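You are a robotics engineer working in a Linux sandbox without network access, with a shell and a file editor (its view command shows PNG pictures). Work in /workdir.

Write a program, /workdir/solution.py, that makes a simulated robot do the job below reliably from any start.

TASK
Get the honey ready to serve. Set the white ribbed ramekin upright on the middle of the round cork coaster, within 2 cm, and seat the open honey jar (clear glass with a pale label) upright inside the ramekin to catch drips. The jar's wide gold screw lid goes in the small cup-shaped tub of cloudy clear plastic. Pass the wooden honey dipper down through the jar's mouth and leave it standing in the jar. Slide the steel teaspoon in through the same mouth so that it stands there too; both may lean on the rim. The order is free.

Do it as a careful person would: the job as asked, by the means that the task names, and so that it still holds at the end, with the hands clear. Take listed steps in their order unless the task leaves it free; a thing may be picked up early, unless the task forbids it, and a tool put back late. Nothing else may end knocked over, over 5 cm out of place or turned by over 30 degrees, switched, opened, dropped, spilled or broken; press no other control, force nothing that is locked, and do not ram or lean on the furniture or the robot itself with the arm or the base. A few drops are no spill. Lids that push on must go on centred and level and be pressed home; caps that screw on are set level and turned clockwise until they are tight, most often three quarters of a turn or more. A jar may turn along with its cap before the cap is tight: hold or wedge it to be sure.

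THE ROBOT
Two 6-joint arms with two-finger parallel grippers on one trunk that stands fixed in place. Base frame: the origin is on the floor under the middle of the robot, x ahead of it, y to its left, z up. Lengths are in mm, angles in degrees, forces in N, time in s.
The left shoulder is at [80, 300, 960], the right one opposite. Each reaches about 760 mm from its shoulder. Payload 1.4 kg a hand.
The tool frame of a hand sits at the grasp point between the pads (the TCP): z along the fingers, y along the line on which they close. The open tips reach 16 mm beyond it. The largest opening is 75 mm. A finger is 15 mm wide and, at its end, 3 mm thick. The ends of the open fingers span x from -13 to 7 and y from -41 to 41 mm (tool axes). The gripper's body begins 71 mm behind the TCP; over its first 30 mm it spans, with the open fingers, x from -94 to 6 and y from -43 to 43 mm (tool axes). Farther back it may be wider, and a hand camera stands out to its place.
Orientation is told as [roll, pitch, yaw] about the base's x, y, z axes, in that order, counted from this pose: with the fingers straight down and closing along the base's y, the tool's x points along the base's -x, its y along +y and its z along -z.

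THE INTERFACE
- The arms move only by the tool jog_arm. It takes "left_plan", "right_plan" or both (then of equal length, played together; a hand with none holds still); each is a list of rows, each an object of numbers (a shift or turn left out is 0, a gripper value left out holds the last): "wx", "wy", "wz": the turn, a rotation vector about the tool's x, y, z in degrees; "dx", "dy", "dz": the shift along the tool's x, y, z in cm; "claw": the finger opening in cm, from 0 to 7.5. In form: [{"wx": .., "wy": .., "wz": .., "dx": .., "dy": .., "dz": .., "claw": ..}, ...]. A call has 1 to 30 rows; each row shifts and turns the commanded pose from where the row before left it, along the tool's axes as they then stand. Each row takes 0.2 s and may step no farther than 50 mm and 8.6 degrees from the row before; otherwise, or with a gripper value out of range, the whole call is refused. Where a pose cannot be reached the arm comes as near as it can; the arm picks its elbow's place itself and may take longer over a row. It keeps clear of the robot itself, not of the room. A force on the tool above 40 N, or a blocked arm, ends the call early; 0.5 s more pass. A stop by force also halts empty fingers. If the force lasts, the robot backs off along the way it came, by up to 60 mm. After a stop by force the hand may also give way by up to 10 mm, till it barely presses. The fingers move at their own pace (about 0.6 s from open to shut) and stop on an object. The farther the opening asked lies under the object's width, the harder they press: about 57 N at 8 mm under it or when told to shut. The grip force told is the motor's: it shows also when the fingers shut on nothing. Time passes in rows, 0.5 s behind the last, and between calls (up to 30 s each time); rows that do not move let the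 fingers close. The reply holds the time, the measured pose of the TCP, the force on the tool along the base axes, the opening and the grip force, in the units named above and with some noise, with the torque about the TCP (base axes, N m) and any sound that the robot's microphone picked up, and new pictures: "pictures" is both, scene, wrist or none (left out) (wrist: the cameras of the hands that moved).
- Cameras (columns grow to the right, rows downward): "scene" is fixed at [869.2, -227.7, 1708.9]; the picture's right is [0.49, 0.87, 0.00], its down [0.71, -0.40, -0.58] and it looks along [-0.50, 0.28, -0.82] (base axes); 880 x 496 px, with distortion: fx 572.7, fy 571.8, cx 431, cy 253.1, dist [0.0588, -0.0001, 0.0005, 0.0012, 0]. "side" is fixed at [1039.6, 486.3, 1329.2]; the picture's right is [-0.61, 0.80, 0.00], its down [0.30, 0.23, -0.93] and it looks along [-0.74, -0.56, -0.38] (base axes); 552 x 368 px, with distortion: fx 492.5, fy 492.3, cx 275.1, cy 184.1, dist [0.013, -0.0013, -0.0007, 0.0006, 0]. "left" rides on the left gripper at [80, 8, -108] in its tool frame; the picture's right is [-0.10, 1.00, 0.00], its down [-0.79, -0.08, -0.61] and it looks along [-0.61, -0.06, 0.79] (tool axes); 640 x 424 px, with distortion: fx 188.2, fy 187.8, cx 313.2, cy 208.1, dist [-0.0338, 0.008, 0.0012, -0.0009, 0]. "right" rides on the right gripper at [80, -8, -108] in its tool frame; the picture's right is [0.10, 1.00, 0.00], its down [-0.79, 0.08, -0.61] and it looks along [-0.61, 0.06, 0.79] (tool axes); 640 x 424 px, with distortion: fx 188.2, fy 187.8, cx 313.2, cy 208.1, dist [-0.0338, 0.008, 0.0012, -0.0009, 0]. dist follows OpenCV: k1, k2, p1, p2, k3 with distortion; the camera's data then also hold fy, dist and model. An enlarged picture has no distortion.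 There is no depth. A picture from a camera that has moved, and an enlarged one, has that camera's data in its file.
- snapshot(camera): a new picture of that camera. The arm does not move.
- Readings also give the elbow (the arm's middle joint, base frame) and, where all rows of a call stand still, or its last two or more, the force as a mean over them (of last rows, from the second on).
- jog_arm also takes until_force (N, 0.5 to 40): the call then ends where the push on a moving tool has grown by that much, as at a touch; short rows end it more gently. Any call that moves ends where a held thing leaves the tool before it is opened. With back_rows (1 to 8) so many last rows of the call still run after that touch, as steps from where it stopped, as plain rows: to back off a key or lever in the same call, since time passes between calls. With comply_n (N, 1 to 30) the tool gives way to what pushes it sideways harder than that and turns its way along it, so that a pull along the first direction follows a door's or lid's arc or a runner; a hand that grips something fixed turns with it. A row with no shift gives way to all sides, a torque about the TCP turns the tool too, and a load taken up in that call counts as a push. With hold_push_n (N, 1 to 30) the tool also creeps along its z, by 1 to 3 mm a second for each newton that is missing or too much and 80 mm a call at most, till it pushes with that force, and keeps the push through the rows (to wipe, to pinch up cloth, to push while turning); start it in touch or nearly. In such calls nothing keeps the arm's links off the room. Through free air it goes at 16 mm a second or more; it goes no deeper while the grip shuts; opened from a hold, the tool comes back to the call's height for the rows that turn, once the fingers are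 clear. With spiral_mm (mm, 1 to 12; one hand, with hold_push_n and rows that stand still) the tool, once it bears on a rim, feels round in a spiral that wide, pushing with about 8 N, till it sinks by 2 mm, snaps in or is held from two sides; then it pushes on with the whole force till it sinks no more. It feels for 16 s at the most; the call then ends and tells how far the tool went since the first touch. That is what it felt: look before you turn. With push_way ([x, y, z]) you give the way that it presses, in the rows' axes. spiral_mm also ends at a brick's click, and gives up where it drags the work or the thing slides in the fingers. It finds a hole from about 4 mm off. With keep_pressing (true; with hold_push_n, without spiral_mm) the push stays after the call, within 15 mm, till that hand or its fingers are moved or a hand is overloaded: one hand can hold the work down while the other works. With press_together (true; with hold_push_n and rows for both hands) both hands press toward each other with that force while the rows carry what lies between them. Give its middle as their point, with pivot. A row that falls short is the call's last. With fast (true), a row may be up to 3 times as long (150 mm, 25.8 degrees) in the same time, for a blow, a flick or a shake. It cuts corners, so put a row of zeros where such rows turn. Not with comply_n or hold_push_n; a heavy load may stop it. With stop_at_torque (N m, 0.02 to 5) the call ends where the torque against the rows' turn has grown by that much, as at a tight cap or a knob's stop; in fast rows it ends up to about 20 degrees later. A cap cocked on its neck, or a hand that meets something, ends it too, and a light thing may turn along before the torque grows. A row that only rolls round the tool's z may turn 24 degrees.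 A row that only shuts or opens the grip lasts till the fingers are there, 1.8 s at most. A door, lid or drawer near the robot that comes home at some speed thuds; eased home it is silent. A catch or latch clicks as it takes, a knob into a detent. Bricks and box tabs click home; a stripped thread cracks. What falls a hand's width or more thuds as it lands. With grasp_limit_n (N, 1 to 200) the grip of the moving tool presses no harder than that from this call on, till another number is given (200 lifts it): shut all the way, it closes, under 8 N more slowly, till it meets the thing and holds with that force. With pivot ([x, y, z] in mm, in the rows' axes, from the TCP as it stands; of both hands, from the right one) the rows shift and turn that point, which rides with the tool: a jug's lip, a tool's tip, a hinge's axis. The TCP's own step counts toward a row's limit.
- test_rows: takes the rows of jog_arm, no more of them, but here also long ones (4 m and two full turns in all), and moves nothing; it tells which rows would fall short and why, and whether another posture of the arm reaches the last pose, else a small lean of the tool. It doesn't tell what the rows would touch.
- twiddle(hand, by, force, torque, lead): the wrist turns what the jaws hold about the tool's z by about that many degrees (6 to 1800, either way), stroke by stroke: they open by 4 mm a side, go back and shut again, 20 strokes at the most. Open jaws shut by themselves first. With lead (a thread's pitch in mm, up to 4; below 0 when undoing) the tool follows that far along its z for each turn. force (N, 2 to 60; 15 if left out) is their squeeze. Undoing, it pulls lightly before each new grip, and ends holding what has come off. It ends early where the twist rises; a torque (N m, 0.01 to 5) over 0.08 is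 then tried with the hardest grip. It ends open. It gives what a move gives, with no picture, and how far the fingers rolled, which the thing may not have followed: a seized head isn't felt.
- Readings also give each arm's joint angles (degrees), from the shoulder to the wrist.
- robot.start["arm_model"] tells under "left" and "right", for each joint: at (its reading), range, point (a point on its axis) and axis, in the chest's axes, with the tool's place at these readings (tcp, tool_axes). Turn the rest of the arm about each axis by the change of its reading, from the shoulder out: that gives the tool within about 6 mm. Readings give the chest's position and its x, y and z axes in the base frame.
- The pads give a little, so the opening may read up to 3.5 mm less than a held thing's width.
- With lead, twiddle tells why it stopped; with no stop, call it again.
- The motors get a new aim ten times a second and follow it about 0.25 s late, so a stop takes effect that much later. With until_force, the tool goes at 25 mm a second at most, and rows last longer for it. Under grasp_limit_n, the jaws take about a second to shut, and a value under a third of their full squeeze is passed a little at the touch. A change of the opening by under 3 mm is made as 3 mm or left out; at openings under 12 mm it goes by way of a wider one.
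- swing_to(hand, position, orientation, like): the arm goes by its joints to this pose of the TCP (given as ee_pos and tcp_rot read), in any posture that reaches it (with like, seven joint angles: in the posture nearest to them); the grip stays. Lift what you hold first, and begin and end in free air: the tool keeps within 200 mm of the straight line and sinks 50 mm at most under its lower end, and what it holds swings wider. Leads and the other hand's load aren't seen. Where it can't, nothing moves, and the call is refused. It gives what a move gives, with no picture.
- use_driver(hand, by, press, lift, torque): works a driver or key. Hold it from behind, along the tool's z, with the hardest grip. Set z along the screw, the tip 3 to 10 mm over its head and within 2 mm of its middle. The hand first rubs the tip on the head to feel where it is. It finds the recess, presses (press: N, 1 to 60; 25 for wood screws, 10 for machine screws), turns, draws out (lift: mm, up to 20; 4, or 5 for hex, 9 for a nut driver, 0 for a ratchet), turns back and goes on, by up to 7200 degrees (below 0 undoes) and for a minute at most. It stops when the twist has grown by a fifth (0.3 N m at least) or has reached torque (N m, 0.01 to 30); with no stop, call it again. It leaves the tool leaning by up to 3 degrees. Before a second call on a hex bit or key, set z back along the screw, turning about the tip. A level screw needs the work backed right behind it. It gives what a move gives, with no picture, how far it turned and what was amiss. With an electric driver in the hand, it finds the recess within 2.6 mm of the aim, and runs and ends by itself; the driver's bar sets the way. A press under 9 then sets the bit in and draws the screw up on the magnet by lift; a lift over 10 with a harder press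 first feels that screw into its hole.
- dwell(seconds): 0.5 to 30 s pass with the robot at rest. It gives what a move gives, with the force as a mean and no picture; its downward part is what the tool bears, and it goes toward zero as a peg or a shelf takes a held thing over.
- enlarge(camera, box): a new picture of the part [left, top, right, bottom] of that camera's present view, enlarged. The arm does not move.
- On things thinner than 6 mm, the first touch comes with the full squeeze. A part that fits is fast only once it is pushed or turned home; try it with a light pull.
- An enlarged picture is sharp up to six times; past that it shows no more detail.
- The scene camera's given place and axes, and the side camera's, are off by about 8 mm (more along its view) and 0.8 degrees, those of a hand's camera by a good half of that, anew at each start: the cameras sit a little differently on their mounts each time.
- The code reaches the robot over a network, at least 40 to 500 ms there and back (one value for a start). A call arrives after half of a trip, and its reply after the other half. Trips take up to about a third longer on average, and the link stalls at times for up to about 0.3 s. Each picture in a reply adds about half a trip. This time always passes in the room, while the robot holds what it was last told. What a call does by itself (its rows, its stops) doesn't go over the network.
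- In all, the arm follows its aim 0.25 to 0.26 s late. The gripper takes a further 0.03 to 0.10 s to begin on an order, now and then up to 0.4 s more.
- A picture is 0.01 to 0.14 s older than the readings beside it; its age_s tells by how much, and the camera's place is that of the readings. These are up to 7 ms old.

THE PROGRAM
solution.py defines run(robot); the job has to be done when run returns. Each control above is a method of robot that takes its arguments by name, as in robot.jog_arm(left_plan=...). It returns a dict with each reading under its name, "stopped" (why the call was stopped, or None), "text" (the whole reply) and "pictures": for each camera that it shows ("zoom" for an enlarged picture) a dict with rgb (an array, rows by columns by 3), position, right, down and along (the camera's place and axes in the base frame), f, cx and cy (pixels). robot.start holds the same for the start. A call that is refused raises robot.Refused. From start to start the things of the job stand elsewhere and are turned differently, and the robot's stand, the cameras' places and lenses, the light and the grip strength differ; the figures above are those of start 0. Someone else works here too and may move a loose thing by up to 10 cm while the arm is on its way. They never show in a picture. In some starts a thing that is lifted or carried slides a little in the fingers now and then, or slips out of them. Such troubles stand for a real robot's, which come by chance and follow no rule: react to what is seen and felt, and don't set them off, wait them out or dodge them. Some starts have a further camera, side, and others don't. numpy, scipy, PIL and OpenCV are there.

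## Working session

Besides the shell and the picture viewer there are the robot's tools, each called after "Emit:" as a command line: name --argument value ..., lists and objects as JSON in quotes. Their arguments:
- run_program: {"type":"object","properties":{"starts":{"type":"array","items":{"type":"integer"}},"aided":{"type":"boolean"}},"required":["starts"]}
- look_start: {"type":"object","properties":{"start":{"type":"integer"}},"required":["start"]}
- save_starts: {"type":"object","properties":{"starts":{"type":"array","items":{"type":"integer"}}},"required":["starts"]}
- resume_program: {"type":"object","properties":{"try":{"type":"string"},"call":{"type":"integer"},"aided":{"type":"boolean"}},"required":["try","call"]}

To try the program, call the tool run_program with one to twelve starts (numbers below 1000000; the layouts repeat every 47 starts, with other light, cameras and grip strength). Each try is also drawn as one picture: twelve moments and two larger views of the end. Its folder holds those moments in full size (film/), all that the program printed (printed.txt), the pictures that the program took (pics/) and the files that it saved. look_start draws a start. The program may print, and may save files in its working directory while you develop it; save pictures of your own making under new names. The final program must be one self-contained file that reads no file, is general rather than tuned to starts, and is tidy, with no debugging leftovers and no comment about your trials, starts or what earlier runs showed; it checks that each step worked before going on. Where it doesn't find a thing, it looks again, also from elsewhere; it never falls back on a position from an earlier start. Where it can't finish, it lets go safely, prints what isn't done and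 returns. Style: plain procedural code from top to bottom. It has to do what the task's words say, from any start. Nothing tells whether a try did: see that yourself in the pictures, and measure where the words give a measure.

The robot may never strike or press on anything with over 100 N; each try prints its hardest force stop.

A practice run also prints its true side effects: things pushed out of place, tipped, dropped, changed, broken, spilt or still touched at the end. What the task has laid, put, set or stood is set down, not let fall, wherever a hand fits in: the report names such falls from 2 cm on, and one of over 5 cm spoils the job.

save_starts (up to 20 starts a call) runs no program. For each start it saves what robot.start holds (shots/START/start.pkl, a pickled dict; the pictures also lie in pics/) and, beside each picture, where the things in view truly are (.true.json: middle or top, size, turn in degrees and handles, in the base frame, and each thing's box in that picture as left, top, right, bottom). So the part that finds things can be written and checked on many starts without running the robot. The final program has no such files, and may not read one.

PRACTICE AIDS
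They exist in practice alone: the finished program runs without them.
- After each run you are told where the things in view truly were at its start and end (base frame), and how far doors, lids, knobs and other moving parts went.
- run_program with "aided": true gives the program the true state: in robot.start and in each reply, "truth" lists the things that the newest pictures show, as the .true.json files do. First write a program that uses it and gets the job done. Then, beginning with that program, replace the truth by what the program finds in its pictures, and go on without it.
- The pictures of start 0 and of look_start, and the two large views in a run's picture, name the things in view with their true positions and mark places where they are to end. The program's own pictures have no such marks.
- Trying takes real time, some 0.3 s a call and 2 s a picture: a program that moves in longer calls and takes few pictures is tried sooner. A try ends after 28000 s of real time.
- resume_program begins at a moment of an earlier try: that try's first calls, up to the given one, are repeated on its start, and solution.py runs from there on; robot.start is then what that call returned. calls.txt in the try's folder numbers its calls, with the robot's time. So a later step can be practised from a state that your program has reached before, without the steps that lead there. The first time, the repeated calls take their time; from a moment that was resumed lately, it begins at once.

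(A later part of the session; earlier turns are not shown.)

View /workdir/v/m.png

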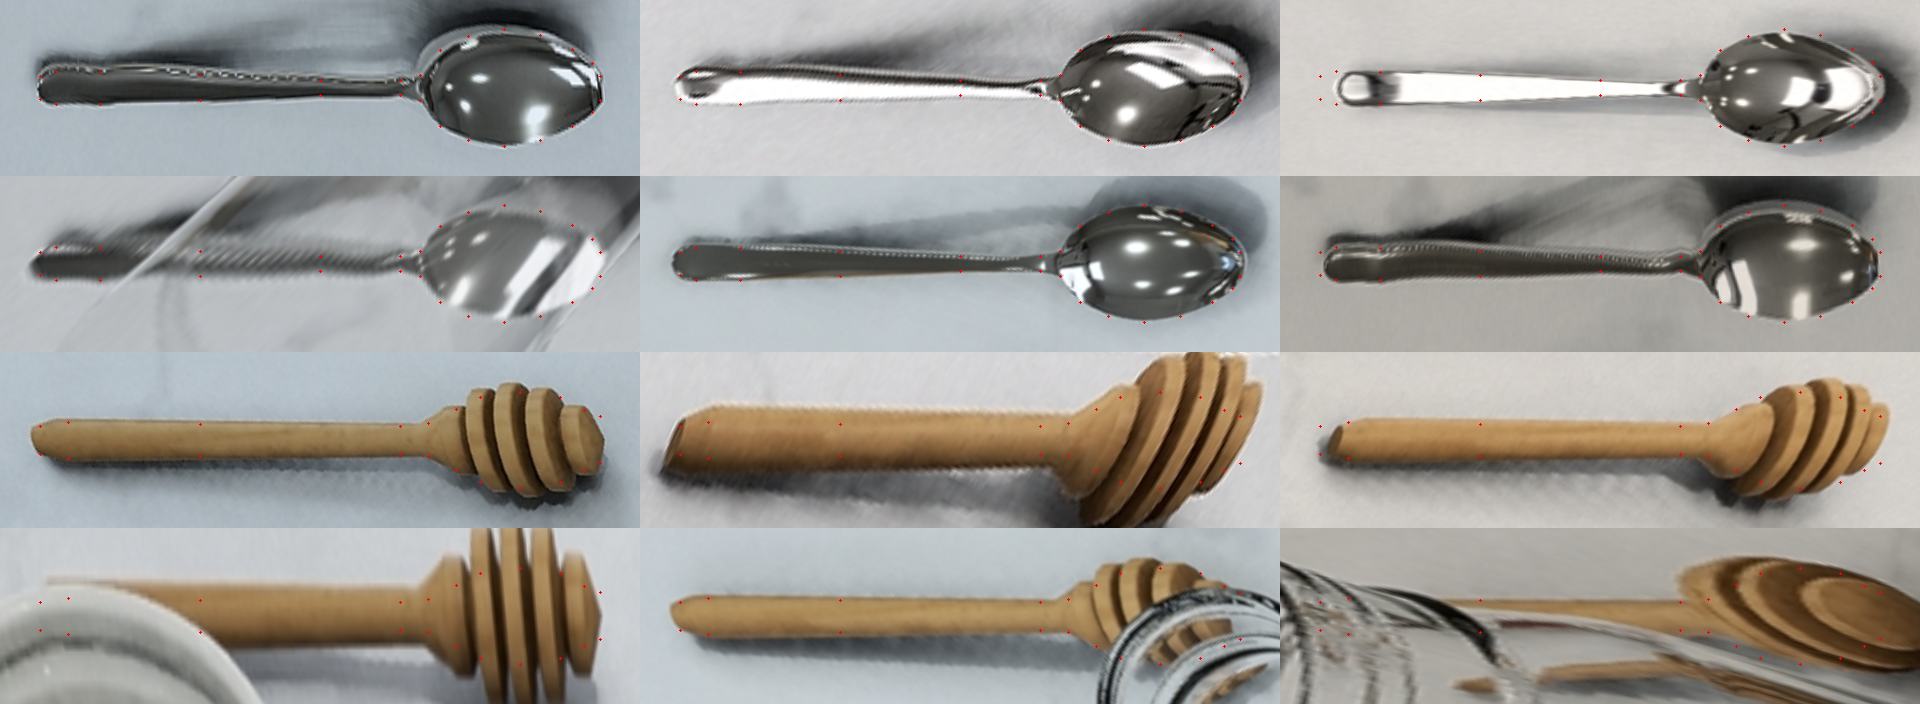

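```bash
cd /workdir && ls && cat parts/kin0.py parts/cam0.py parts/exp0.py
```

```text
errfit.py
exp.py
mont.py
parts
pics
runs
sfm.py
shots
solution.py
spec.py
spec2.py
start0
t.py
tr.py
v
import pickle, json, time
import numpy as np, cv2
from scipy.spatial.transform import Rotation as Rot
np.set_printoptions(precision=1,suppress=True,linewidth=200)
DOWN=np.diag([-1.,1.,-1.])
def rot(v): return Rot.from_rotvec(np.radians(v)).as_matrix()
def rvec(R): return np.degrees(Rot.from_matrix(R).as_rotvec())
def pose(r,h):
    return np.array(r[h+'_ee_pos'],float), Rot.from_euler('xyz',r[h+'_tcp_rot'],degrees=True).as_matrix()@DOWN
def hand_rot(yaw,tilt,roll=0):
    return rot([0,0,yaw])@rot([0,-tilt,0])@DOWN@rot([0,0,roll])
def rows_to(p0,R0,p1,R1,step=40,turn=7.5):
    w=rvec(R0.T@R1); n=int(max(1,np.ceil(np.linalg.norm(p1-p0)/step),np.ceil(np.linalg.norm(w)/turn)))
    rows=[];R=R0
    for i in range(n):
        d=R.T@(p1-p0)/n/10
        rows.append(dict(dx=d[0],dy=d[1],dz=d[2],wx=w[0]/n,wy=w[1]/n,wz=w[2]/n))
        R=R@rot(w/n)
    return [{k:float(v) for k,v in r.items()} for r in rows]

SIDE={'left':1,'right':-1}
L1,L2,L3,BEND=264.0,252.3,73.9,13.75
WRIST=np.array([-43.3,0,-166.6])
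LO=np.array([-148,-88,2,-88,-88,-118.]);HI=np.array([148,118,175,88,88,118.])
def ik(h,p,R):
    """angles: base yaw, shoulder, elbow, wrist pitch, wrist yaw (to the left +), roll (about tool z); nan if too far"""
    w=p+R@WRIST-[60,300*SIDE[h],960]
    a=np.arctan2(w[1],w[0]); f=np.array([np.cos(a),np.sin(a),0]); n=np.array([-f[1],f[0],0])
    z=R[:,2]; q5=np.arcsin(np.clip(z@n,-1,1)); d=np.arctan2(z@f,z[2])%(2*np.pi)
    r=np.hypot(w[0],w[1])-20-L3*np.sin(d); e=w[2]-L3*np.cos(d)
    c=(r*r+e*e-L1*L1-L2*L2)/(2*L1*L2)
    if abs(c)>1: return np.full(6,np.nan)
    b=np.arccos(c); q2=np.arctan2(r,e)-np.arctan2(L2*np.sin(b),L1+L2*np.cos(b))
    x0=np.cos(d)*f-np.sin(d)*np.array([0,0,1.]); y0=np.cross(z,x0)
    q6=np.arctan2(R[:,0]@y0,R[:,0]@x0)
    q=np.degrees([a,q2,b,d-q2-b,q5,q6]); q[2]+=BEND; q[3]-=BEND
    return q
def fk(h,q):
    A=rot([0,0,q[0]]); p=np.array([60,300*SIDE[h],960.])+A@[20,0,0]
    p=p+A@rot([0,q[1],0])@[0,0,L1]
    p=p+A@rot([0,q[1]+q[2]-BEND,0])@[0,0,L2]
    B=A@rot([0,q[1]+q[2]+q[3],0]); p=p+B@[0,0,L3]
    R=B@rot([-q[4],0,0])@rot([0,0,q[5]])
    return p-R@WRIST,R
def ok(q,m=2): return bool(np.all(q>LO+m) and np.all(q<HI-m) and q[2]>20)
def rows_between(P):
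    rows=[]
    for (p0,R0),(p1,R1) in zip(P,P[1:]):
        d=R0.T@(p1-p0)/10; w=rvec(R0.T@R1)
        rows.append({k:float(v) for k,v in zip(('dx','dy','dz','wx','wy','wz'),[*d,*w])})
    return rows
def joint_path(h,q0,q1,step=40,turn=7.5):
    n=1
    while True:
        P=[fk(h,q0+(q1-q0)*i/n) for i in range(n+1)]
        if all(np.linalg.norm(a[0]-b[0])<step and np.linalg.norm(rvec(a[1].T@b[1]))<turn for a,b in zip(P,P[1:])): return P
        n+=1
def project(cam,P):
    v=(np.asarray(P,float)-cam['position'])@np.array([cam['right'],cam['down'],cam['along']]).T
    z=np.maximum(v[...,2],1e-3); x=v[...,0]/z; y=v[...,1]/z
    if 'dist' in cam:
        k1,k2,p1,p2,k3=cam['dist']; r2=np.minimum(x*x+y*y,9); g=1+r2*(k1+r2*(k2+r2*k3))
        x,y=x*g+2*p1*x*y+p2*(r2+2*x*x),y*g+p1*(r2+2*y*y)+2*p2*x*y
    return np.stack([cam['f']*x+cam['cx'],cam.get('fy',cam['f'])*y+cam['cy']],-1)
def rays(cam,uv):
    uv=np.asarray(uv,float); xd=(uv[...,0]-cam['cx'])/cam['f']; yd=(uv[...,1]-cam['cy'])/cam.get('fy',cam['f']); x,y=xd,yd
    if 'dist' in cam:
        k1,k2,p1,p2,k3=cam['dist']
        for _ in range(8):
            r2=x*x+y*y; g=1+r2*(k1+r2*(k2+r2*k3))
            x,y=(xd-2*p1*x*y-p2*(r2+2*x*x))/g,(yd-p1*(r2+2*y*y)-2*p2*x*y)/g
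    return x[...,None]*cam['right']+y[...,None]*cam['down']+cam['along']
def ring(c,r,z,n=72):
    a=np.linspace(0,2*np.pi,n,endpoint=False); return np.stack([c[0]+r*np.cos(a),c[1]+r*np.sin(a),np.full(n,z*1.)],1)
OFF={'left':np.array([.34,1.02,-1.39,1.46,-1.33,2.83]),'right':np.array([-.11,.47,.35,.99,.04,-1.67])}
PARK={h:np.array([20.*SIDE[h],-50,125,45,0,0]) for h in SIDE}
class G: pass
def init(robot):
    G.robot=robot; G.s=robot.start; G.q={h:ik(h,*pose(G.s,h)) for h in SIDE}; G.pics=[]; G.r=G.s
def true(h): return fk(h,ik(h,*pose(G.r,h))+OFF[h])
def send(h,P,claw=None,**k):
    rows=rows_between(P)
    if claw is not None: rows[0]['claw']=claw/10
    while rows:
        kw={h+'_plan':rows[:30]}; rows=rows[30:]
        G.r=r=G.robot.jog_arm(**kw,**k)
        if 'out of reach' in r['text'] or r['stopped']:
            print('STOP',r['stopped'],'out of reach' in r['text']); G.q[h]=ik(h,*pose(r,h)); return r
    G.q[h]=ik(h,*P[-1]); return r
def goq(h,q1,**k): return send(h,joint_path(h,G.q[h],q1),**k)
def goj(h,p,R,**k):
    q=ik(h,np.array(p,float),R)-OFF[h]; assert ok(q),q
    return goq(h,q,**k)
def gol(h,p,R,step=15,**k):
    p0,R0=fk(h,G.q[h]+OFF[h]); p=np.array(p,float); w=rvec(R0.T@R); n=int(max(1,np.ceil(np.linalg.norm(p-p0)/step),np.ceil(np.linalg.norm(w)/5)))
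    Q=[ik(h,p0+(p-p0)*i/n,R0@rot(w*i/n))-OFF[h] for i in range(n+1)]; assert all(ok(q) for q in Q),Q
    return send(h,[fk(h,q) for q in Q],**k)
def claw(h,w,**k):
    G.r=r=G.robot.jog_arm(**{h+'_plan':[{'claw':w/10}]},**k); return r
def say(h,t=''):
    r=G.r; print(t,true(h)[0],'F',r[h+'_contact_force'],'w',r[h+'_width'],r[h+'_grip_force'],[l for l in r['text'].split('\n') if 'sound' in l or 'hear' in l])
def zoom(cam,c,half):
    if cam in SIDE:
        pic=dict(G.s['pictures'][cam]); p0,R0=pose(G.s,cam); p,R=true(cam); D=R@R0.T; pic['position']=p+D@(pic['position']-p0)
        for k in('right','down','along'): pic[k]=D@pic[k]
    else: pic=G.s['pictures'][cam]
    u=project(pic,np.array(c)+half*np.array([pic['right']+pic['down'],-pic['right']-pic['down']])); lo=np.maximum(u.min(0),0); hi=np.minimum(u.max(0),pic['rgb'].shape[1::-1])
    r=G.robot.enlarge(camera=cam,box=[int(lo[0]),int(lo[1]),int(hi[0]),int(hi[1])]); G.pics.append(r['pictures']['zoom']['rgb']); return r
def thing(n,r=None):
    return [o for o in (r or G.s)['truth'] if o['name']==n and 'centre' in o][0]
def bearing(h,p): return np.degrees(np.arctan2(p[1]-300*SIDE[h],p[0]-60))
def save():
    ims=[cv2.resize(i,(552,368),interpolation=cv2.INTER_AREA) for i in G.pics]
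    while len(ims)%3: ims.append(ims[0]*0)
    cv2.imwrite('m.png',np.vstack([np.hstack(ims[i:i+3]) for i in range(0,len(ims),3)])[...,::-1])
def park_all():
    for h in SIDE:
        p,R=pose(G.s,h); goq(h,ik(h,np.array([p[0]-35,p[1],1000]),R)); goq(h,PARK[h])
```

```bash
cd /workdir && cat spec.py spec2.py mont.py tr.py errfit.py && cat exp.py
```

```text
exec(open('parts/kin0.py').read());exec(open('parts/cam0.py').read())
from mont import mont
import glob
def field(rgb,sig=1.0):
    g=cv2.GaussianBlur(rgb.astype(np.float32).mean(2),(0,0),sig)
    gx=cv2.Sobel(g,cv2.CV_32F,1,0)/8; gy=cv2.Sobel(g,cv2.CV_32F,0,1)/8; e=gx*gx+gy*gy
    w=1/np.sqrt((e+1e-6)*(cv2.GaussianBlur(e,(0,0),5)+4*np.median(e)))
    return np.dstack([(gx*gx-gy*gy)*w,2*gx*gy*w]).astype(np.float32)
def sc(cam,F,P,T):
    u=project(cam,P); t=project(cam,P+T)-u; n=(t*t).sum(-1)+1e-9
    v=cv2.remap(F,u.astype(np.float32),None,cv2.INTER_LINEAR)
    return -(v[...,0]*(t[...,0]**2-t[...,1]**2)+v[...,1]*2*t[...,0]*t[...,1])/n
def rings(rz,az,n=48):
    a=az+np.linspace(-np.pi/2,1.5*np.pi,n,endpoint=False)+np.pi/n
    P=np.stack([rz[:,:1]*np.cos(a),rz[:,:1]*np.sin(a),rz[:,1:]+0*a],-1); T=np.stack([-np.sin(a),np.cos(a),0*a],-1)+0*P
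    return P,T
def walls(rz,az,d):
    P=[]
    for s in(-1,1):
        a=az+s*np.arccos(rz[:,0]/d); P.append(np.stack([rz[:,0]*np.cos(a),rz[:,0]*np.sin(a),rz[:,1]],-1))
    P=np.stack(P,1); return P,P*0+[0,0,1]
M={'ramekin':([(44,44),(38.5,45),(42,2)],[(43,z) for z in range(4,40,3)]),'honey jar':([(25.5,95),(27,81),(34,2)],[(35,z) for z in range(5,62,3)]),
'clear plastic tub':([(37,72),(37.5,55),(33,1)],[(33+z*4/72,z) for z in range(4,70,3)]),'lid':([(29.5,13),(30,1)],[(30,z) for z in range(2,12,2)]),'coaster':([(50,6),(50,0)],[(50,3)])}
if __name__=='__main__':
  out=[]
  for name,(rg,wl) in M.items():
    S=0;W=0
    rr=np.arange(16,56,.5); zz=np.arange(-4,102,.5); RZ=np.array([(r,z) for z in zz for r in rr])
    for f in sorted(glob.glob('runs/013_*/d.pkl')):
        D=pickle.load(open(f,'rb')); c0=np.array([o for o in D['truth'] if o['name']==name and 'centre' in o][0]['centre']); c0[2]=900
        for cam,n,pic in D['z']:
            if n!=name: continue
            F=field(pic['rgb']); v=pic['position']-c0; az=np.arctan2(v[1],v[0]); d=np.hypot(*v[:2])
            P,T=[np.concatenate([a.reshape(-1,3),b.reshape(-1,3)]) for a,b in zip(rings(np.array(rg,float),az),walls(np.array(wl,float),az,d))]
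            c=c0.copy()
            for span,st,bl in((60,2,4),(3,.25,1.5)):
                g=np.arange(-span,span+.01,st); C=c+np.array([(a,b,0) for a in g for b in g])
                c=C[sc(pic,cv2.GaussianBlur(F,(0,0),bl),C[:,None]+P,T).mean(1).argmax()]
            P,T=rings(RZ,az); s=sc(pic,F,c+P,T); Pw,Tw=walls(RZ,az,d)
            S=S+np.stack([s[:,:24].mean(1),s[:,24:].mean(1),sc(pic,F,c+Pw,Tw).mean(1)]); W+=1
    S=(S/W).reshape(3,len(zz),len(rr))
    from scipy.ndimage import maximum_filter
    for k,lab in enumerate(('near','far')):
        pk=np.argwhere((S[k]==maximum_filter(S[k],5))&(S[k]>.3*S[k].max())); pk=sorted(pk,key=lambda p:-S[k][tuple(p)])[:7]
        print(name,lab,[(float(rr[j]),float(zz[i]),round(float(S[k,i,j]),2)) for i,j in pk])
    print(' wall',[(float(zz[i]),float(rr[S[2,i].argmax()]),round(float(S[2,i].max()),1)) for i in range(8,len(zz),12) if S[2,i].max()>.35])
    if name not in('lid','coaster'): out.append(np.repeat((np.clip(np.hstack(list(S[:,::-1]))/S[:2].max(),0,1)*255).astype(np.uint8)[...,None],3,2))
  mont(out,3,'v/m.png',2.5)
exec(open('spec.py').read().split("if __name__")[0])
from scipy.optimize import minimize
np.set_printoptions(precision=1)
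def views(name):
    V=[]
    for f in sorted(glob.glob('runs/013_*/d.pkl')):
        D=pickle.load(open(f,'rb')); o=[o for o in D['truth'] if o['name']==name and 'centre' in o][0]
        for cam,n,pic in D['z']:
            if n==name:
                rgb=pic['rgb']
                if 'dip' in name:
                    im=rgb.astype(np.float32); rgb=np.repeat((np.clip((im[...,0]-im[...,2])/(im[...,0]+20),.05,.35)*400)[...,None],3,2)+np.random.randn(*rgb.shape)*3
                F=field(rgb); V.append([pic,F,cv2.GaussianBlur(F,(0,0),3.5),cv2.GaussianBlur(F,(0,0),1.5),np.array([*o['centre'][:2],900.]),o['yaw']])
    return V
def curve(K,name,eye=None):
    s=np.arange(-69,69.5,1.5); w=np.interp(s,K[:,0],K[:,1]); z=np.interp(s,K[:,0],K[:,2])
    if name=='teaspoon': side=np.array([0,1.,0])
    else: side=np.cross(eye,[1,0,0]); side/=np.linalg.norm(side)
    P=[np.stack([s,0*s,z],1)+k*w[:,None]*side for k in(-1,1)]
    T=[np.gradient(p,axis=0) for p in P]
    return np.concatenate(P),np.concatenate(T)
K0={'teaspoon':np.array([(-70,2,4),(-66,4.2,3.5),(-55,4.5,2.5),(-30,3.6,5),(0,2.6,9.5),(20,2.2,13),(25,3.5,12),(30,9.5,11),(37,13.3,11),(46,14.5,11),(55,13,11),(63,9,11),(68,4.5,11),(70,1,11.)]),
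'honey dipper':np.array([(-70,3,4),(-63,4.3,4.5),(-30,4.3,6.5),(20,4.3,9.5),(27,5.5,10),(34,8.5,10.3),(40,11,10.6),(50,12,11.5),(60,11,12),(66,8.5,12.5),(70,6,12.5)])}
ims=[]
for name,K in K0.items():
    V=views(name); K=K.astype(float)
    def val(v,K,k=3):
        R=rot([0,0,v[5]]); P,T=curve(K,name,R.T@(v[0]['position']-v[4])); return sc(v[0],v[k],(v[4]+P@R.T)[None],(T@R.T)[None]).mean()
    for it in range(4):
        for v in V:
            for span,st,k in ((50,2,2),(3,.3,3))[min(it,1):]:
                best=[]
                for dy in (-1,-.3,0,.3,1):
                    R=rot([0,0,v[5]+dy]); P,T=curve(K,name,R.T@(v[0]['position']-v[4]))
                    g=np.arange(-span,span+.01,st); C=v[4]+np.array([(a,b,0) for a in g for b in g]); s=sc(v[0],v[k],C[:,None]+P@R.T,T@R.T).mean(1); best.append((s.max(),dy,C[s.argmax()]))
                b=max(best,key=lambda b:b[0]); v[4]=b[2]; v[5]+=b[1]
        for i in range(len(K)):
            for j in (1,2):
                c=[]
                for d in (-1,-.5,-.2,0,.2,.5,1):
                    K2=K.copy(); K2[i,j]+=d; c.append((np.mean([val(v,K2) for v in V]),d))
                K[i,j]+=max(c)[1]
    print(name,K.round(1).tolist(),np.array([val(v,K) for v in V]))
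    for v in V[:6]:
        R=rot([0,0,v[5]]); S,Y=np.meshgrid(np.arange(-80,80,.25),np.arange(-22,22,.25)); Z=np.interp(S,K[:,0],K[:,2])
        im=cv2.remap(v[0]['rgb'],project(v[0],v[4]+np.stack([S,Y,Z],-1)@R.T).astype(np.float32),None,cv2.INTER_LINEAR)
        for s,w,z in K:
            for k in(-1,1): cv2.circle(im,(int((s+80)*4),int((k*w+22)*4)),1,(255,0,0),-1)
        ims.append(im)
mont(ims,3,'v/m.png')
import sys,pickle,numpy as np,cv2
def mont(imgs,cols,path,scale=1.0,labels=None):
    ims=[]
    for i,im in enumerate(imgs):
        im=cv2.resize(im,None,fx=scale,fy=scale,interpolation=cv2.INTER_AREA if scale<1 else cv2.INTER_CUBIC)
        im=np.ascontiguousarray(im)
        if labels: cv2.putText(im,str(labels[i]),(4,16),0,0.55,(255,0,0),2)
        ims.append(im)
    h=max(i.shape[0] for i in ims); w=max(i.shape[1] for i in ims)
    rows=(len(ims)+cols-1)//cols
    M=np.zeros((rows*h,cols*w,3),np.uint8)
    for i,im in enumerate(ims):
        M[i//cols*h:i//cols*h+im.shape[0],i%cols*w:i%cols*w+im.shape[1]]=im
    cv2.imwrite(path,M[...,::-1])
if __name__=='__main__':
    cam=sys.argv[1]; ss=[int(x) for x in sys.argv[3:]]
    mont([pickle.load(open(f'shots/{s}/start.pkl','rb'))['pictures'][cam]['rgb'] for s in ss],3,'v/m.png',float(sys.argv[2]),ss)
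import json,sys,glob,os
names=['ramekin','coaster','honey jar','lid','clear plastic tub','honey dipper','teaspoon']
other=set()
for s in sorted(int(x) for x in os.listdir('shots')):
    t=json.load(open(f'shots/{s}/pics/000_scene.true.json'))['things']
    d={o['name']:o for o in t if 'centre' in o and 'size' in o}
    for o in t:
        if o['name'] not in names or 'size' not in o: other.add((o['name'],'size' in o))
    line=f'{s:2d} '+('S' if os.path.exists(f'shots/{s}/pics/000_side.png') else '-')
    for n in names:
        if n in d:
            o=d[n]; line+=f" {n[-3:]}:{o['centre'][0]:.0f},{o['centre'][1]:.0f}"+(f",{o['yaw']:.0f}" if n in names[-2:] else '')+('' if 'box' in o else '!')
        else: line+=f' {n[-3:]}:??'
    print(line, d['lid']['foot_top_z'])
print(other)
exec(open('parts/kin0.py').read());exec(open('parts/cam0.py').read())
from scipy.optimize import least_squares
np.set_printoptions(precision=2)
def grav(h,q):
    # rough gravity torques (N m)
    a2=np.radians(q[1]);a3=np.radians(q[1]+q[2]-BEND)
    e=np.array([L1*np.sin(a2),L1*np.cos(a2)]); j4=e+L2*np.array([np.sin(a3),np.cos(a3)])
    qq=q.copy();qq[0]=0;p,R=fk(h,qq); com=p+R@[-44,0,-110]; W=p+R@WRIST; x=com[0]-80; w=W[0]-80
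    t4=.7*(x-j4[0])+.5*(w-j4[0]); t3=t4+1.6*(j4[0]-e[0])+.9*(j4[0]-e[0])/2; t2=t3+2.5*e[0]+1.2*e[0]/2
    d=np.radians(q[1]+q[2]+q[3]); ax=np.array([np.cos(d),0,-np.sin(d)])
    t5=-np.cross(com-W,[0,0,-.7])@ax
    return np.array([0,t2,t3,t4,t5,0])*9.81e-3
import sys
for run in sys.argv[1:]:
    tr,log=pickle.load(open(f'runs/{run}/log.pkl','rb')); X=pickle.load(open(f'runs/{run}/X.pkl','rb'))
    for h in SIDE:
        D=[]
        for (hh,pic,r),x in zip(log,X):
            if hh!=h: continue
            p,R=pose(r,h); D.append((ik(h,p,R),R.T@(pic['position']-p),pic['position']+x[:3],rot(x[3:])@R))
        for name,usem,useg in (('off',0,0),('off+mount',1,0),('off+mount+sag',1,1)):
            def res(y):
                out=[]
                for q,c,P,RT in D:
                    g=grav(h,q)*np.r_[0,y[12:16],0]*useg
                    p,R=fk(h,q+y[:6]+g); out+=[p+R@(c+y[6:9]*usem)-P,rvec(R@rot(y[9:12]*usem)@RT.T)*5]
                return np.concatenate(out+[y[:6]/3,y[6:9]/3,y[9:12]/.4,y[12:]/.3])
            s=least_squares(res,np.zeros(16),loss='soft_l1'); e=s.fun[:-16].reshape(-1,6)
            print(run,h,name,s.x[:6],s.x[6:9],s.x[9:12],s.x[12:],'rms',np.sqrt((e[:,:3]**2).sum(1).mean()).round(2),(np.sqrt((e[:,3:]**2).sum(1).mean())/5).round(2))
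LOOK=[[-28,-8,84,66,5,-5],[-38,22,52,74,8,-65],[-20,7,80,56,-24,70],[-25,30,45,78,0,0]]
def run(robot):
    init(robot); park_all(); D={'truth':G.s['truth'],'z':[],'hand':[]}
    for cam in ('scene','side'):
        r=robot.snapshot(camera=cam); D[cam]=r['pictures'][cam]
        for n in ('ramekin','coaster','honey jar','lid','clear plastic tub','honey dipper','teaspoon'):
            try: o=thing(n); r=zoom(cam,o['centre'],max(o['size'])*.55+25); D['z'].append((cam,n,r['pictures']['zoom']))
            except Exception as e: pass
    for h in SIDE:
        for q in LOOK:
            goq(h,np.array(q,float)*([1]*6 if h=='left' else [-1,1,1,1,-1,-1])); r=robot.dwell(seconds=.5)
            a=robot.snapshot(camera=h); b=robot.enlarge(camera=h,box=[150,10,480,230])
            D['hand'].append((h,a['pictures'][h],b['pictures']['zoom'],pose(r,h),a.get('truth')))
        goq(h,PARK[h])
    pickle.dump(D,open('d.pkl','wb'))
```

View /workdir/start0/pics/000_scene.png

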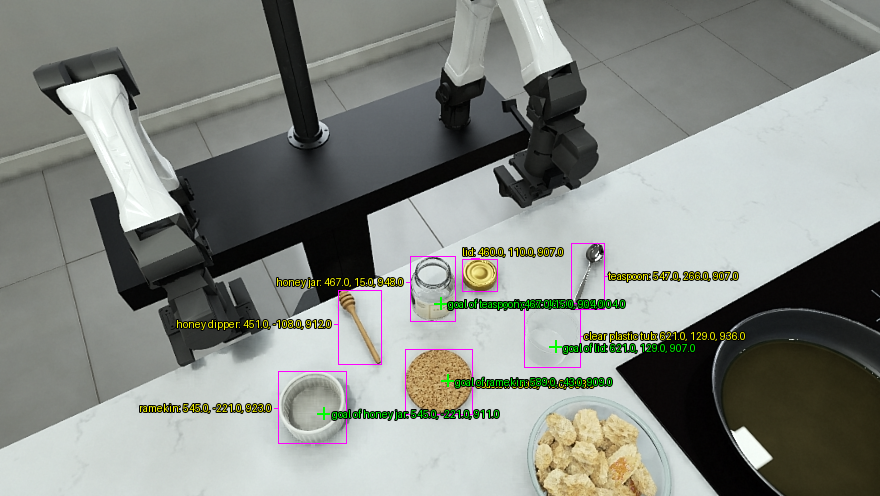

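```bash
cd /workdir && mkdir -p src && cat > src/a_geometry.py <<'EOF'
"""Serve the honey: ramekin on the coaster, jar in the ramekin, lid in the tub, dipper and spoon in the jar.

Lengths are in mm and angles in degrees. A pose is a 4 x 4 matrix in the base frame; most functions also take
stacks of poses. A thing's own z is its axis: up from the foot of a round thing, toward the head of a utensil.
"""
import cv2
import numpy as np
from scipy.optimize import least_squares
from scipy.spatial.transform import Rotation

# ---------------------------------------------------------------- geometry

X, Y, Z = 0, 1, 2
UP = np.array([0.0, 0.0, 1.0])
COUNTER = 900.0
SIDE = {'left': 1, 'right': -1}
UPPER_ARM, FOREARM, WRIST_LINK, ELBOW_BEND = 264.0, 252.3, 73.9, 13.75
WRIST = np.array([-43.3, 0.0, -166.6])  # in the tool frame
JOINT_LOW = np.array([-148.0, -88, 20, -88, -88, -118])
JOINT_HIGH = np.array([148.0, 118, 175, 88, 88, 118])


def shift(x, y=None, z=None):
    """Pose that shifts by a vector, or by three components."""
    v = np.asarray(x, float) if y is None else np.stack(np.broadcast_arrays(x, y, z), -1)
    pose = np.broadcast_to(np.eye(4), v.shape[:-1] + (4, 4)).copy()
    pose[..., :3, 3] = v
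    return pose


def spin(axis, angle):
    """Pose that turns about x, y or z."""
    a = np.radians(angle)
    i, j = (axis + 1) % 3, (axis + 2) % 3
    pose = shift(np.zeros(np.shape(a) + (3,)))
    pose[..., i, i] = pose[..., j, j] = np.cos(a)
    pose[..., j, i], pose[..., i, j] = np.sin(a), -np.sin(a)
    return pose


def twist(v):
    """Pose from a shift (three numbers) and a rotation vector (three more)."""
    v = np.asarray(v, float)
    pose = shift(v[..., :3])
    pose[..., :3, :3] = Rotation.from_rotvec(np.radians(v[..., 3:]).reshape(-1, 3)).as_matrix().reshape(pose[..., :3, :3].shape)
    return pose


def untwist(pose):
    """The six numbers that twist() turns into this pose."""
    turn = Rotation.from_matrix(pose[..., :3, :3].reshape(-1, 3, 3)).as_rotvec(degrees=True)
    return np.concatenate([pose[..., :3, 3], turn.reshape(pose.shape[:-2] + (3,))], -1)


def inverse(pose):
    out = pose.copy()
    out[..., :3, :3] = np.swapaxes(pose[..., :3, :3], -1, -2)
    out[..., :3, 3] = -np.einsum('...ji,...j->...i', pose[..., :3, :3], pose[..., :3, 3])
    return out


def apply(pose, points):
    """Points (n x 3) carried by a pose."""
    return points @ np.swapaxes(pose[..., :3, :3], -1, -2) + pose[..., None, :3, 3]


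def length(v):
    return np.linalg.norm(v, axis=-1)


def shoulder(hand):
    return np.array([60.0, 300.0 * SIDE[hand], 960.0])


def links(hand, q):
    """Poses of shoulder, elbow, forearm end, wrist and tool for the joint angles q."""
    q = np.moveaxis(np.asarray(q, float), -1, 0)
    base = shift(shoulder(hand)) @ spin(Z, q[0]) @ shift(20, 0, 0)
    elbow = base @ spin(Y, q[1]) @ shift(0, 0, UPPER_ARM)
    fore = elbow @ spin(Y, q[2] - ELBOW_BEND) @ shift(0, 0, FOREARM)
    wrist = fore @ spin(Y, q[3] + ELBOW_BEND) @ shift(0, 0, WRIST_LINK)
    return base, elbow, fore, wrist, wrist @ spin(X, -q[4]) @ spin(Z, q[5]) @ shift(-WRIST)


def tool_pose(hand, q):
    return links(hand, q)[-1]


def joint_angles(hand, pose):
    """Base yaw, shoulder, elbow, wrist pitch, wrist yaw and roll for a tool pose; nan where it is too far."""
    x, z = pose[..., :3, X], pose[..., :3, Z]
    w = pose[..., :3, 3] + pose[..., :3, :3] @ WRIST - shoulder(hand)
    yaw = np.arctan2(w[..., 1], w[..., 0])
    c, s = np.cos(yaw), np.sin(yaw)
    sway = np.arcsin(np.clip(z[..., 1] * c - z[..., 0] * s, -1, 1))
    pitch = np.arctan2(z[..., 0] * c + z[..., 1] * s, z[..., 2]) % (2 * np.pi)
    out = length(w[..., :2]) - 20 - WRIST_LINK * np.sin(pitch)
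    up = w[..., 2] - WRIST_LINK * np.cos(pitch)
    cosine = (out ** 2 + up ** 2 - UPPER_ARM ** 2 - FOREARM ** 2) / (2 * UPPER_ARM * FOREARM)
    bend = np.arccos(np.where(np.abs(cosine) <= 1, cosine, np.nan))
    lean = np.arctan2(out, up) - np.arctan2(FOREARM * np.sin(bend), UPPER_ARM + FOREARM * np.cos(bend))
    level_x = np.stack([np.cos(pitch) * c, np.cos(pitch) * s, -np.sin(pitch)], -1)
    roll = np.arctan2((x * np.cross(z, level_x)).sum(-1), (x * level_x).sum(-1))
    q = np.degrees(np.stack([yaw, lean, bend, pitch - lean - bend, sway, roll], -1))
    return q + [0, 0, ELBOW_BEND, -ELBOW_BEND, 0, 0]


def joint_room(q):
    """Degrees left to the nearest joint limit; negative where the pose is out of reach."""
    return np.nan_to_num(np.minimum(q - JOINT_LOW, JOINT_HIGH - q), nan=-99).min(-1)


def read_pose(reply, hand):
    pose = shift(reply[hand + '_ee_pos'])
    pose[:3, :3] = Rotation.from_euler('xyz', reply[hand + '_tcp_rot'], degrees=True).as_matrix()
    return pose @ spin(Y, 180)
EOF
cat > exp.py <<'EOF'
import pickle
def run(robot):
    h='right'; r=robot.start; cmd=joint_angles(h,read_pose(r,h)); log=[]
    def go(q,n=None,tag=None,rest=0):
        nonlocal cmd
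        n=n or int(np.abs(q-cmd).max()/2.5)+1
        while n>29:
            go((q+cmd)/2); n=int(np.abs(q-cmd).max()/2.5)+1
        P=tool_pose(h,np.linspace(cmd,q,n+1)); d=untwist(inverse(P[:-1])@P[1:])
        rows=[dict(zip(('dx','dy','dz','wx','wy','wz'),map(float,[*v[:3]/10,*v[3:]]))) for v in d]+[{'dx':0.}]*rest
        r=robot.jog_arm(right_plan=rows); cmd=q.copy(); log.append((tag,q.copy(),joint_angles(h,read_pose(r,h)),r['stopped']))
    go(joint_angles(h,shift(-35,0,115)@read_pose(r,h))); go(np.array([-20.,-50,125,45,0,0]))
    for q0 in (np.array([-10.,20,75,25,10,10]),np.array([-10.,45,50,5,10,10])):
        go(q0)
        for k in list(np.arange(.25,2.1,.25))+list(np.arange(1.75,-2.1,-.25))+list(np.arange(-1.75,.1,.25)):
            go(q0+k,tag='ramp')
        for k in (3,0,-3,0):
            go(q0+k,n=3,tag='step'); go(q0+k,n=3,tag='wait')
    pickle.dump(log,open('log.pkl','wb'))
EOF
cat src/a_geometry.py exp.py > solution.py
python - <<'EOF'
exec(open('src/a_geometry.py').read())
import pickle,glob
ns={}; exec(open('parts/kin0.py').read(),ns)
q=np.array([10,20,75,25,10,50.]); print(tool_pose('left',q).round(2),ns['fk']('left',q),joint_angles('left',tool_pose('left',q)))
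print(tool_pose('right',[[-10.,20,75,25,10,10],[-10.,45,50,5,10,10]])[:,:3,3])
c=[];
for f in glob.glob('shots/*/start.pkl'):
    s=pickle.load(open(f,'rb')); c.append([*s['chest position'],*s['left_ee_pos'],*s['right_ee_pos']])
print(np.min(c,0),np.max(c,0)); print(s.keys()); print({k:(v if k!='rgb' else v.shape) for k,v in s['pictures']['left'].items()})
EOF
```

```text
[[  -0.6    0.2    0.8  587.8]
 [   0.7    0.7    0.3  455.6]
 [  -0.5    0.7   -0.5 1106.2]
 [   0.     0.     0.     1. ]] (array([ 587.8,  455.6, 1106.3]), array([[-0.6,  0.2,  0.8],
       [ 0.7,  0.7,  0.3],
       [-0.5,  0.7, -0.5]])) [10. 20. 75. 25. 10. 50.]
[[ 601.3 -358.6 1091.2]
 [ 737.7 -382.6 1102. ]]
[  -0.2   -0.3  959.7  302.2  296.4  884.2  236.9 -463.1  883.9] [   0.2    0.2  960.2  399.2  303.3 1033.5  398.8 -297.7 1034.8]
dict_keys(['stopped', 'text', 'time_s', 'left_ee_pos', 'left_tcp_rot', 'left_contact_force', 'left_ft_torque', 'left_width', 'left_grip_force', 'left_joint angles', 'left_elbow', 'right_ee_pos', 'right_tcp_rot', 'right_contact_force', 'right_ft_torque', 'right_width', 'right_grip_force', 'right_joint angles', 'right_elbow', 'chest position', 'chest axes', 'pictures', 'arm_model'])
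{'position': array([225.9, 309. , 992.8]), 'right': array([0.1, 1. , 0. ]), 'down': array([ 0.8, -0.1,  0.6]), 'along': array([ 0.6, -0.1, -0.8]), 'f': 188.2, 'cx': 313.2, 'cy': 208.1, 'fy': 187.8, 'dist': array([-0.,  0.,  0., -0.,  0.]), 'model': 'radial', 'age_s': 0.016, 'rgb': (424, 640, 3)}
```

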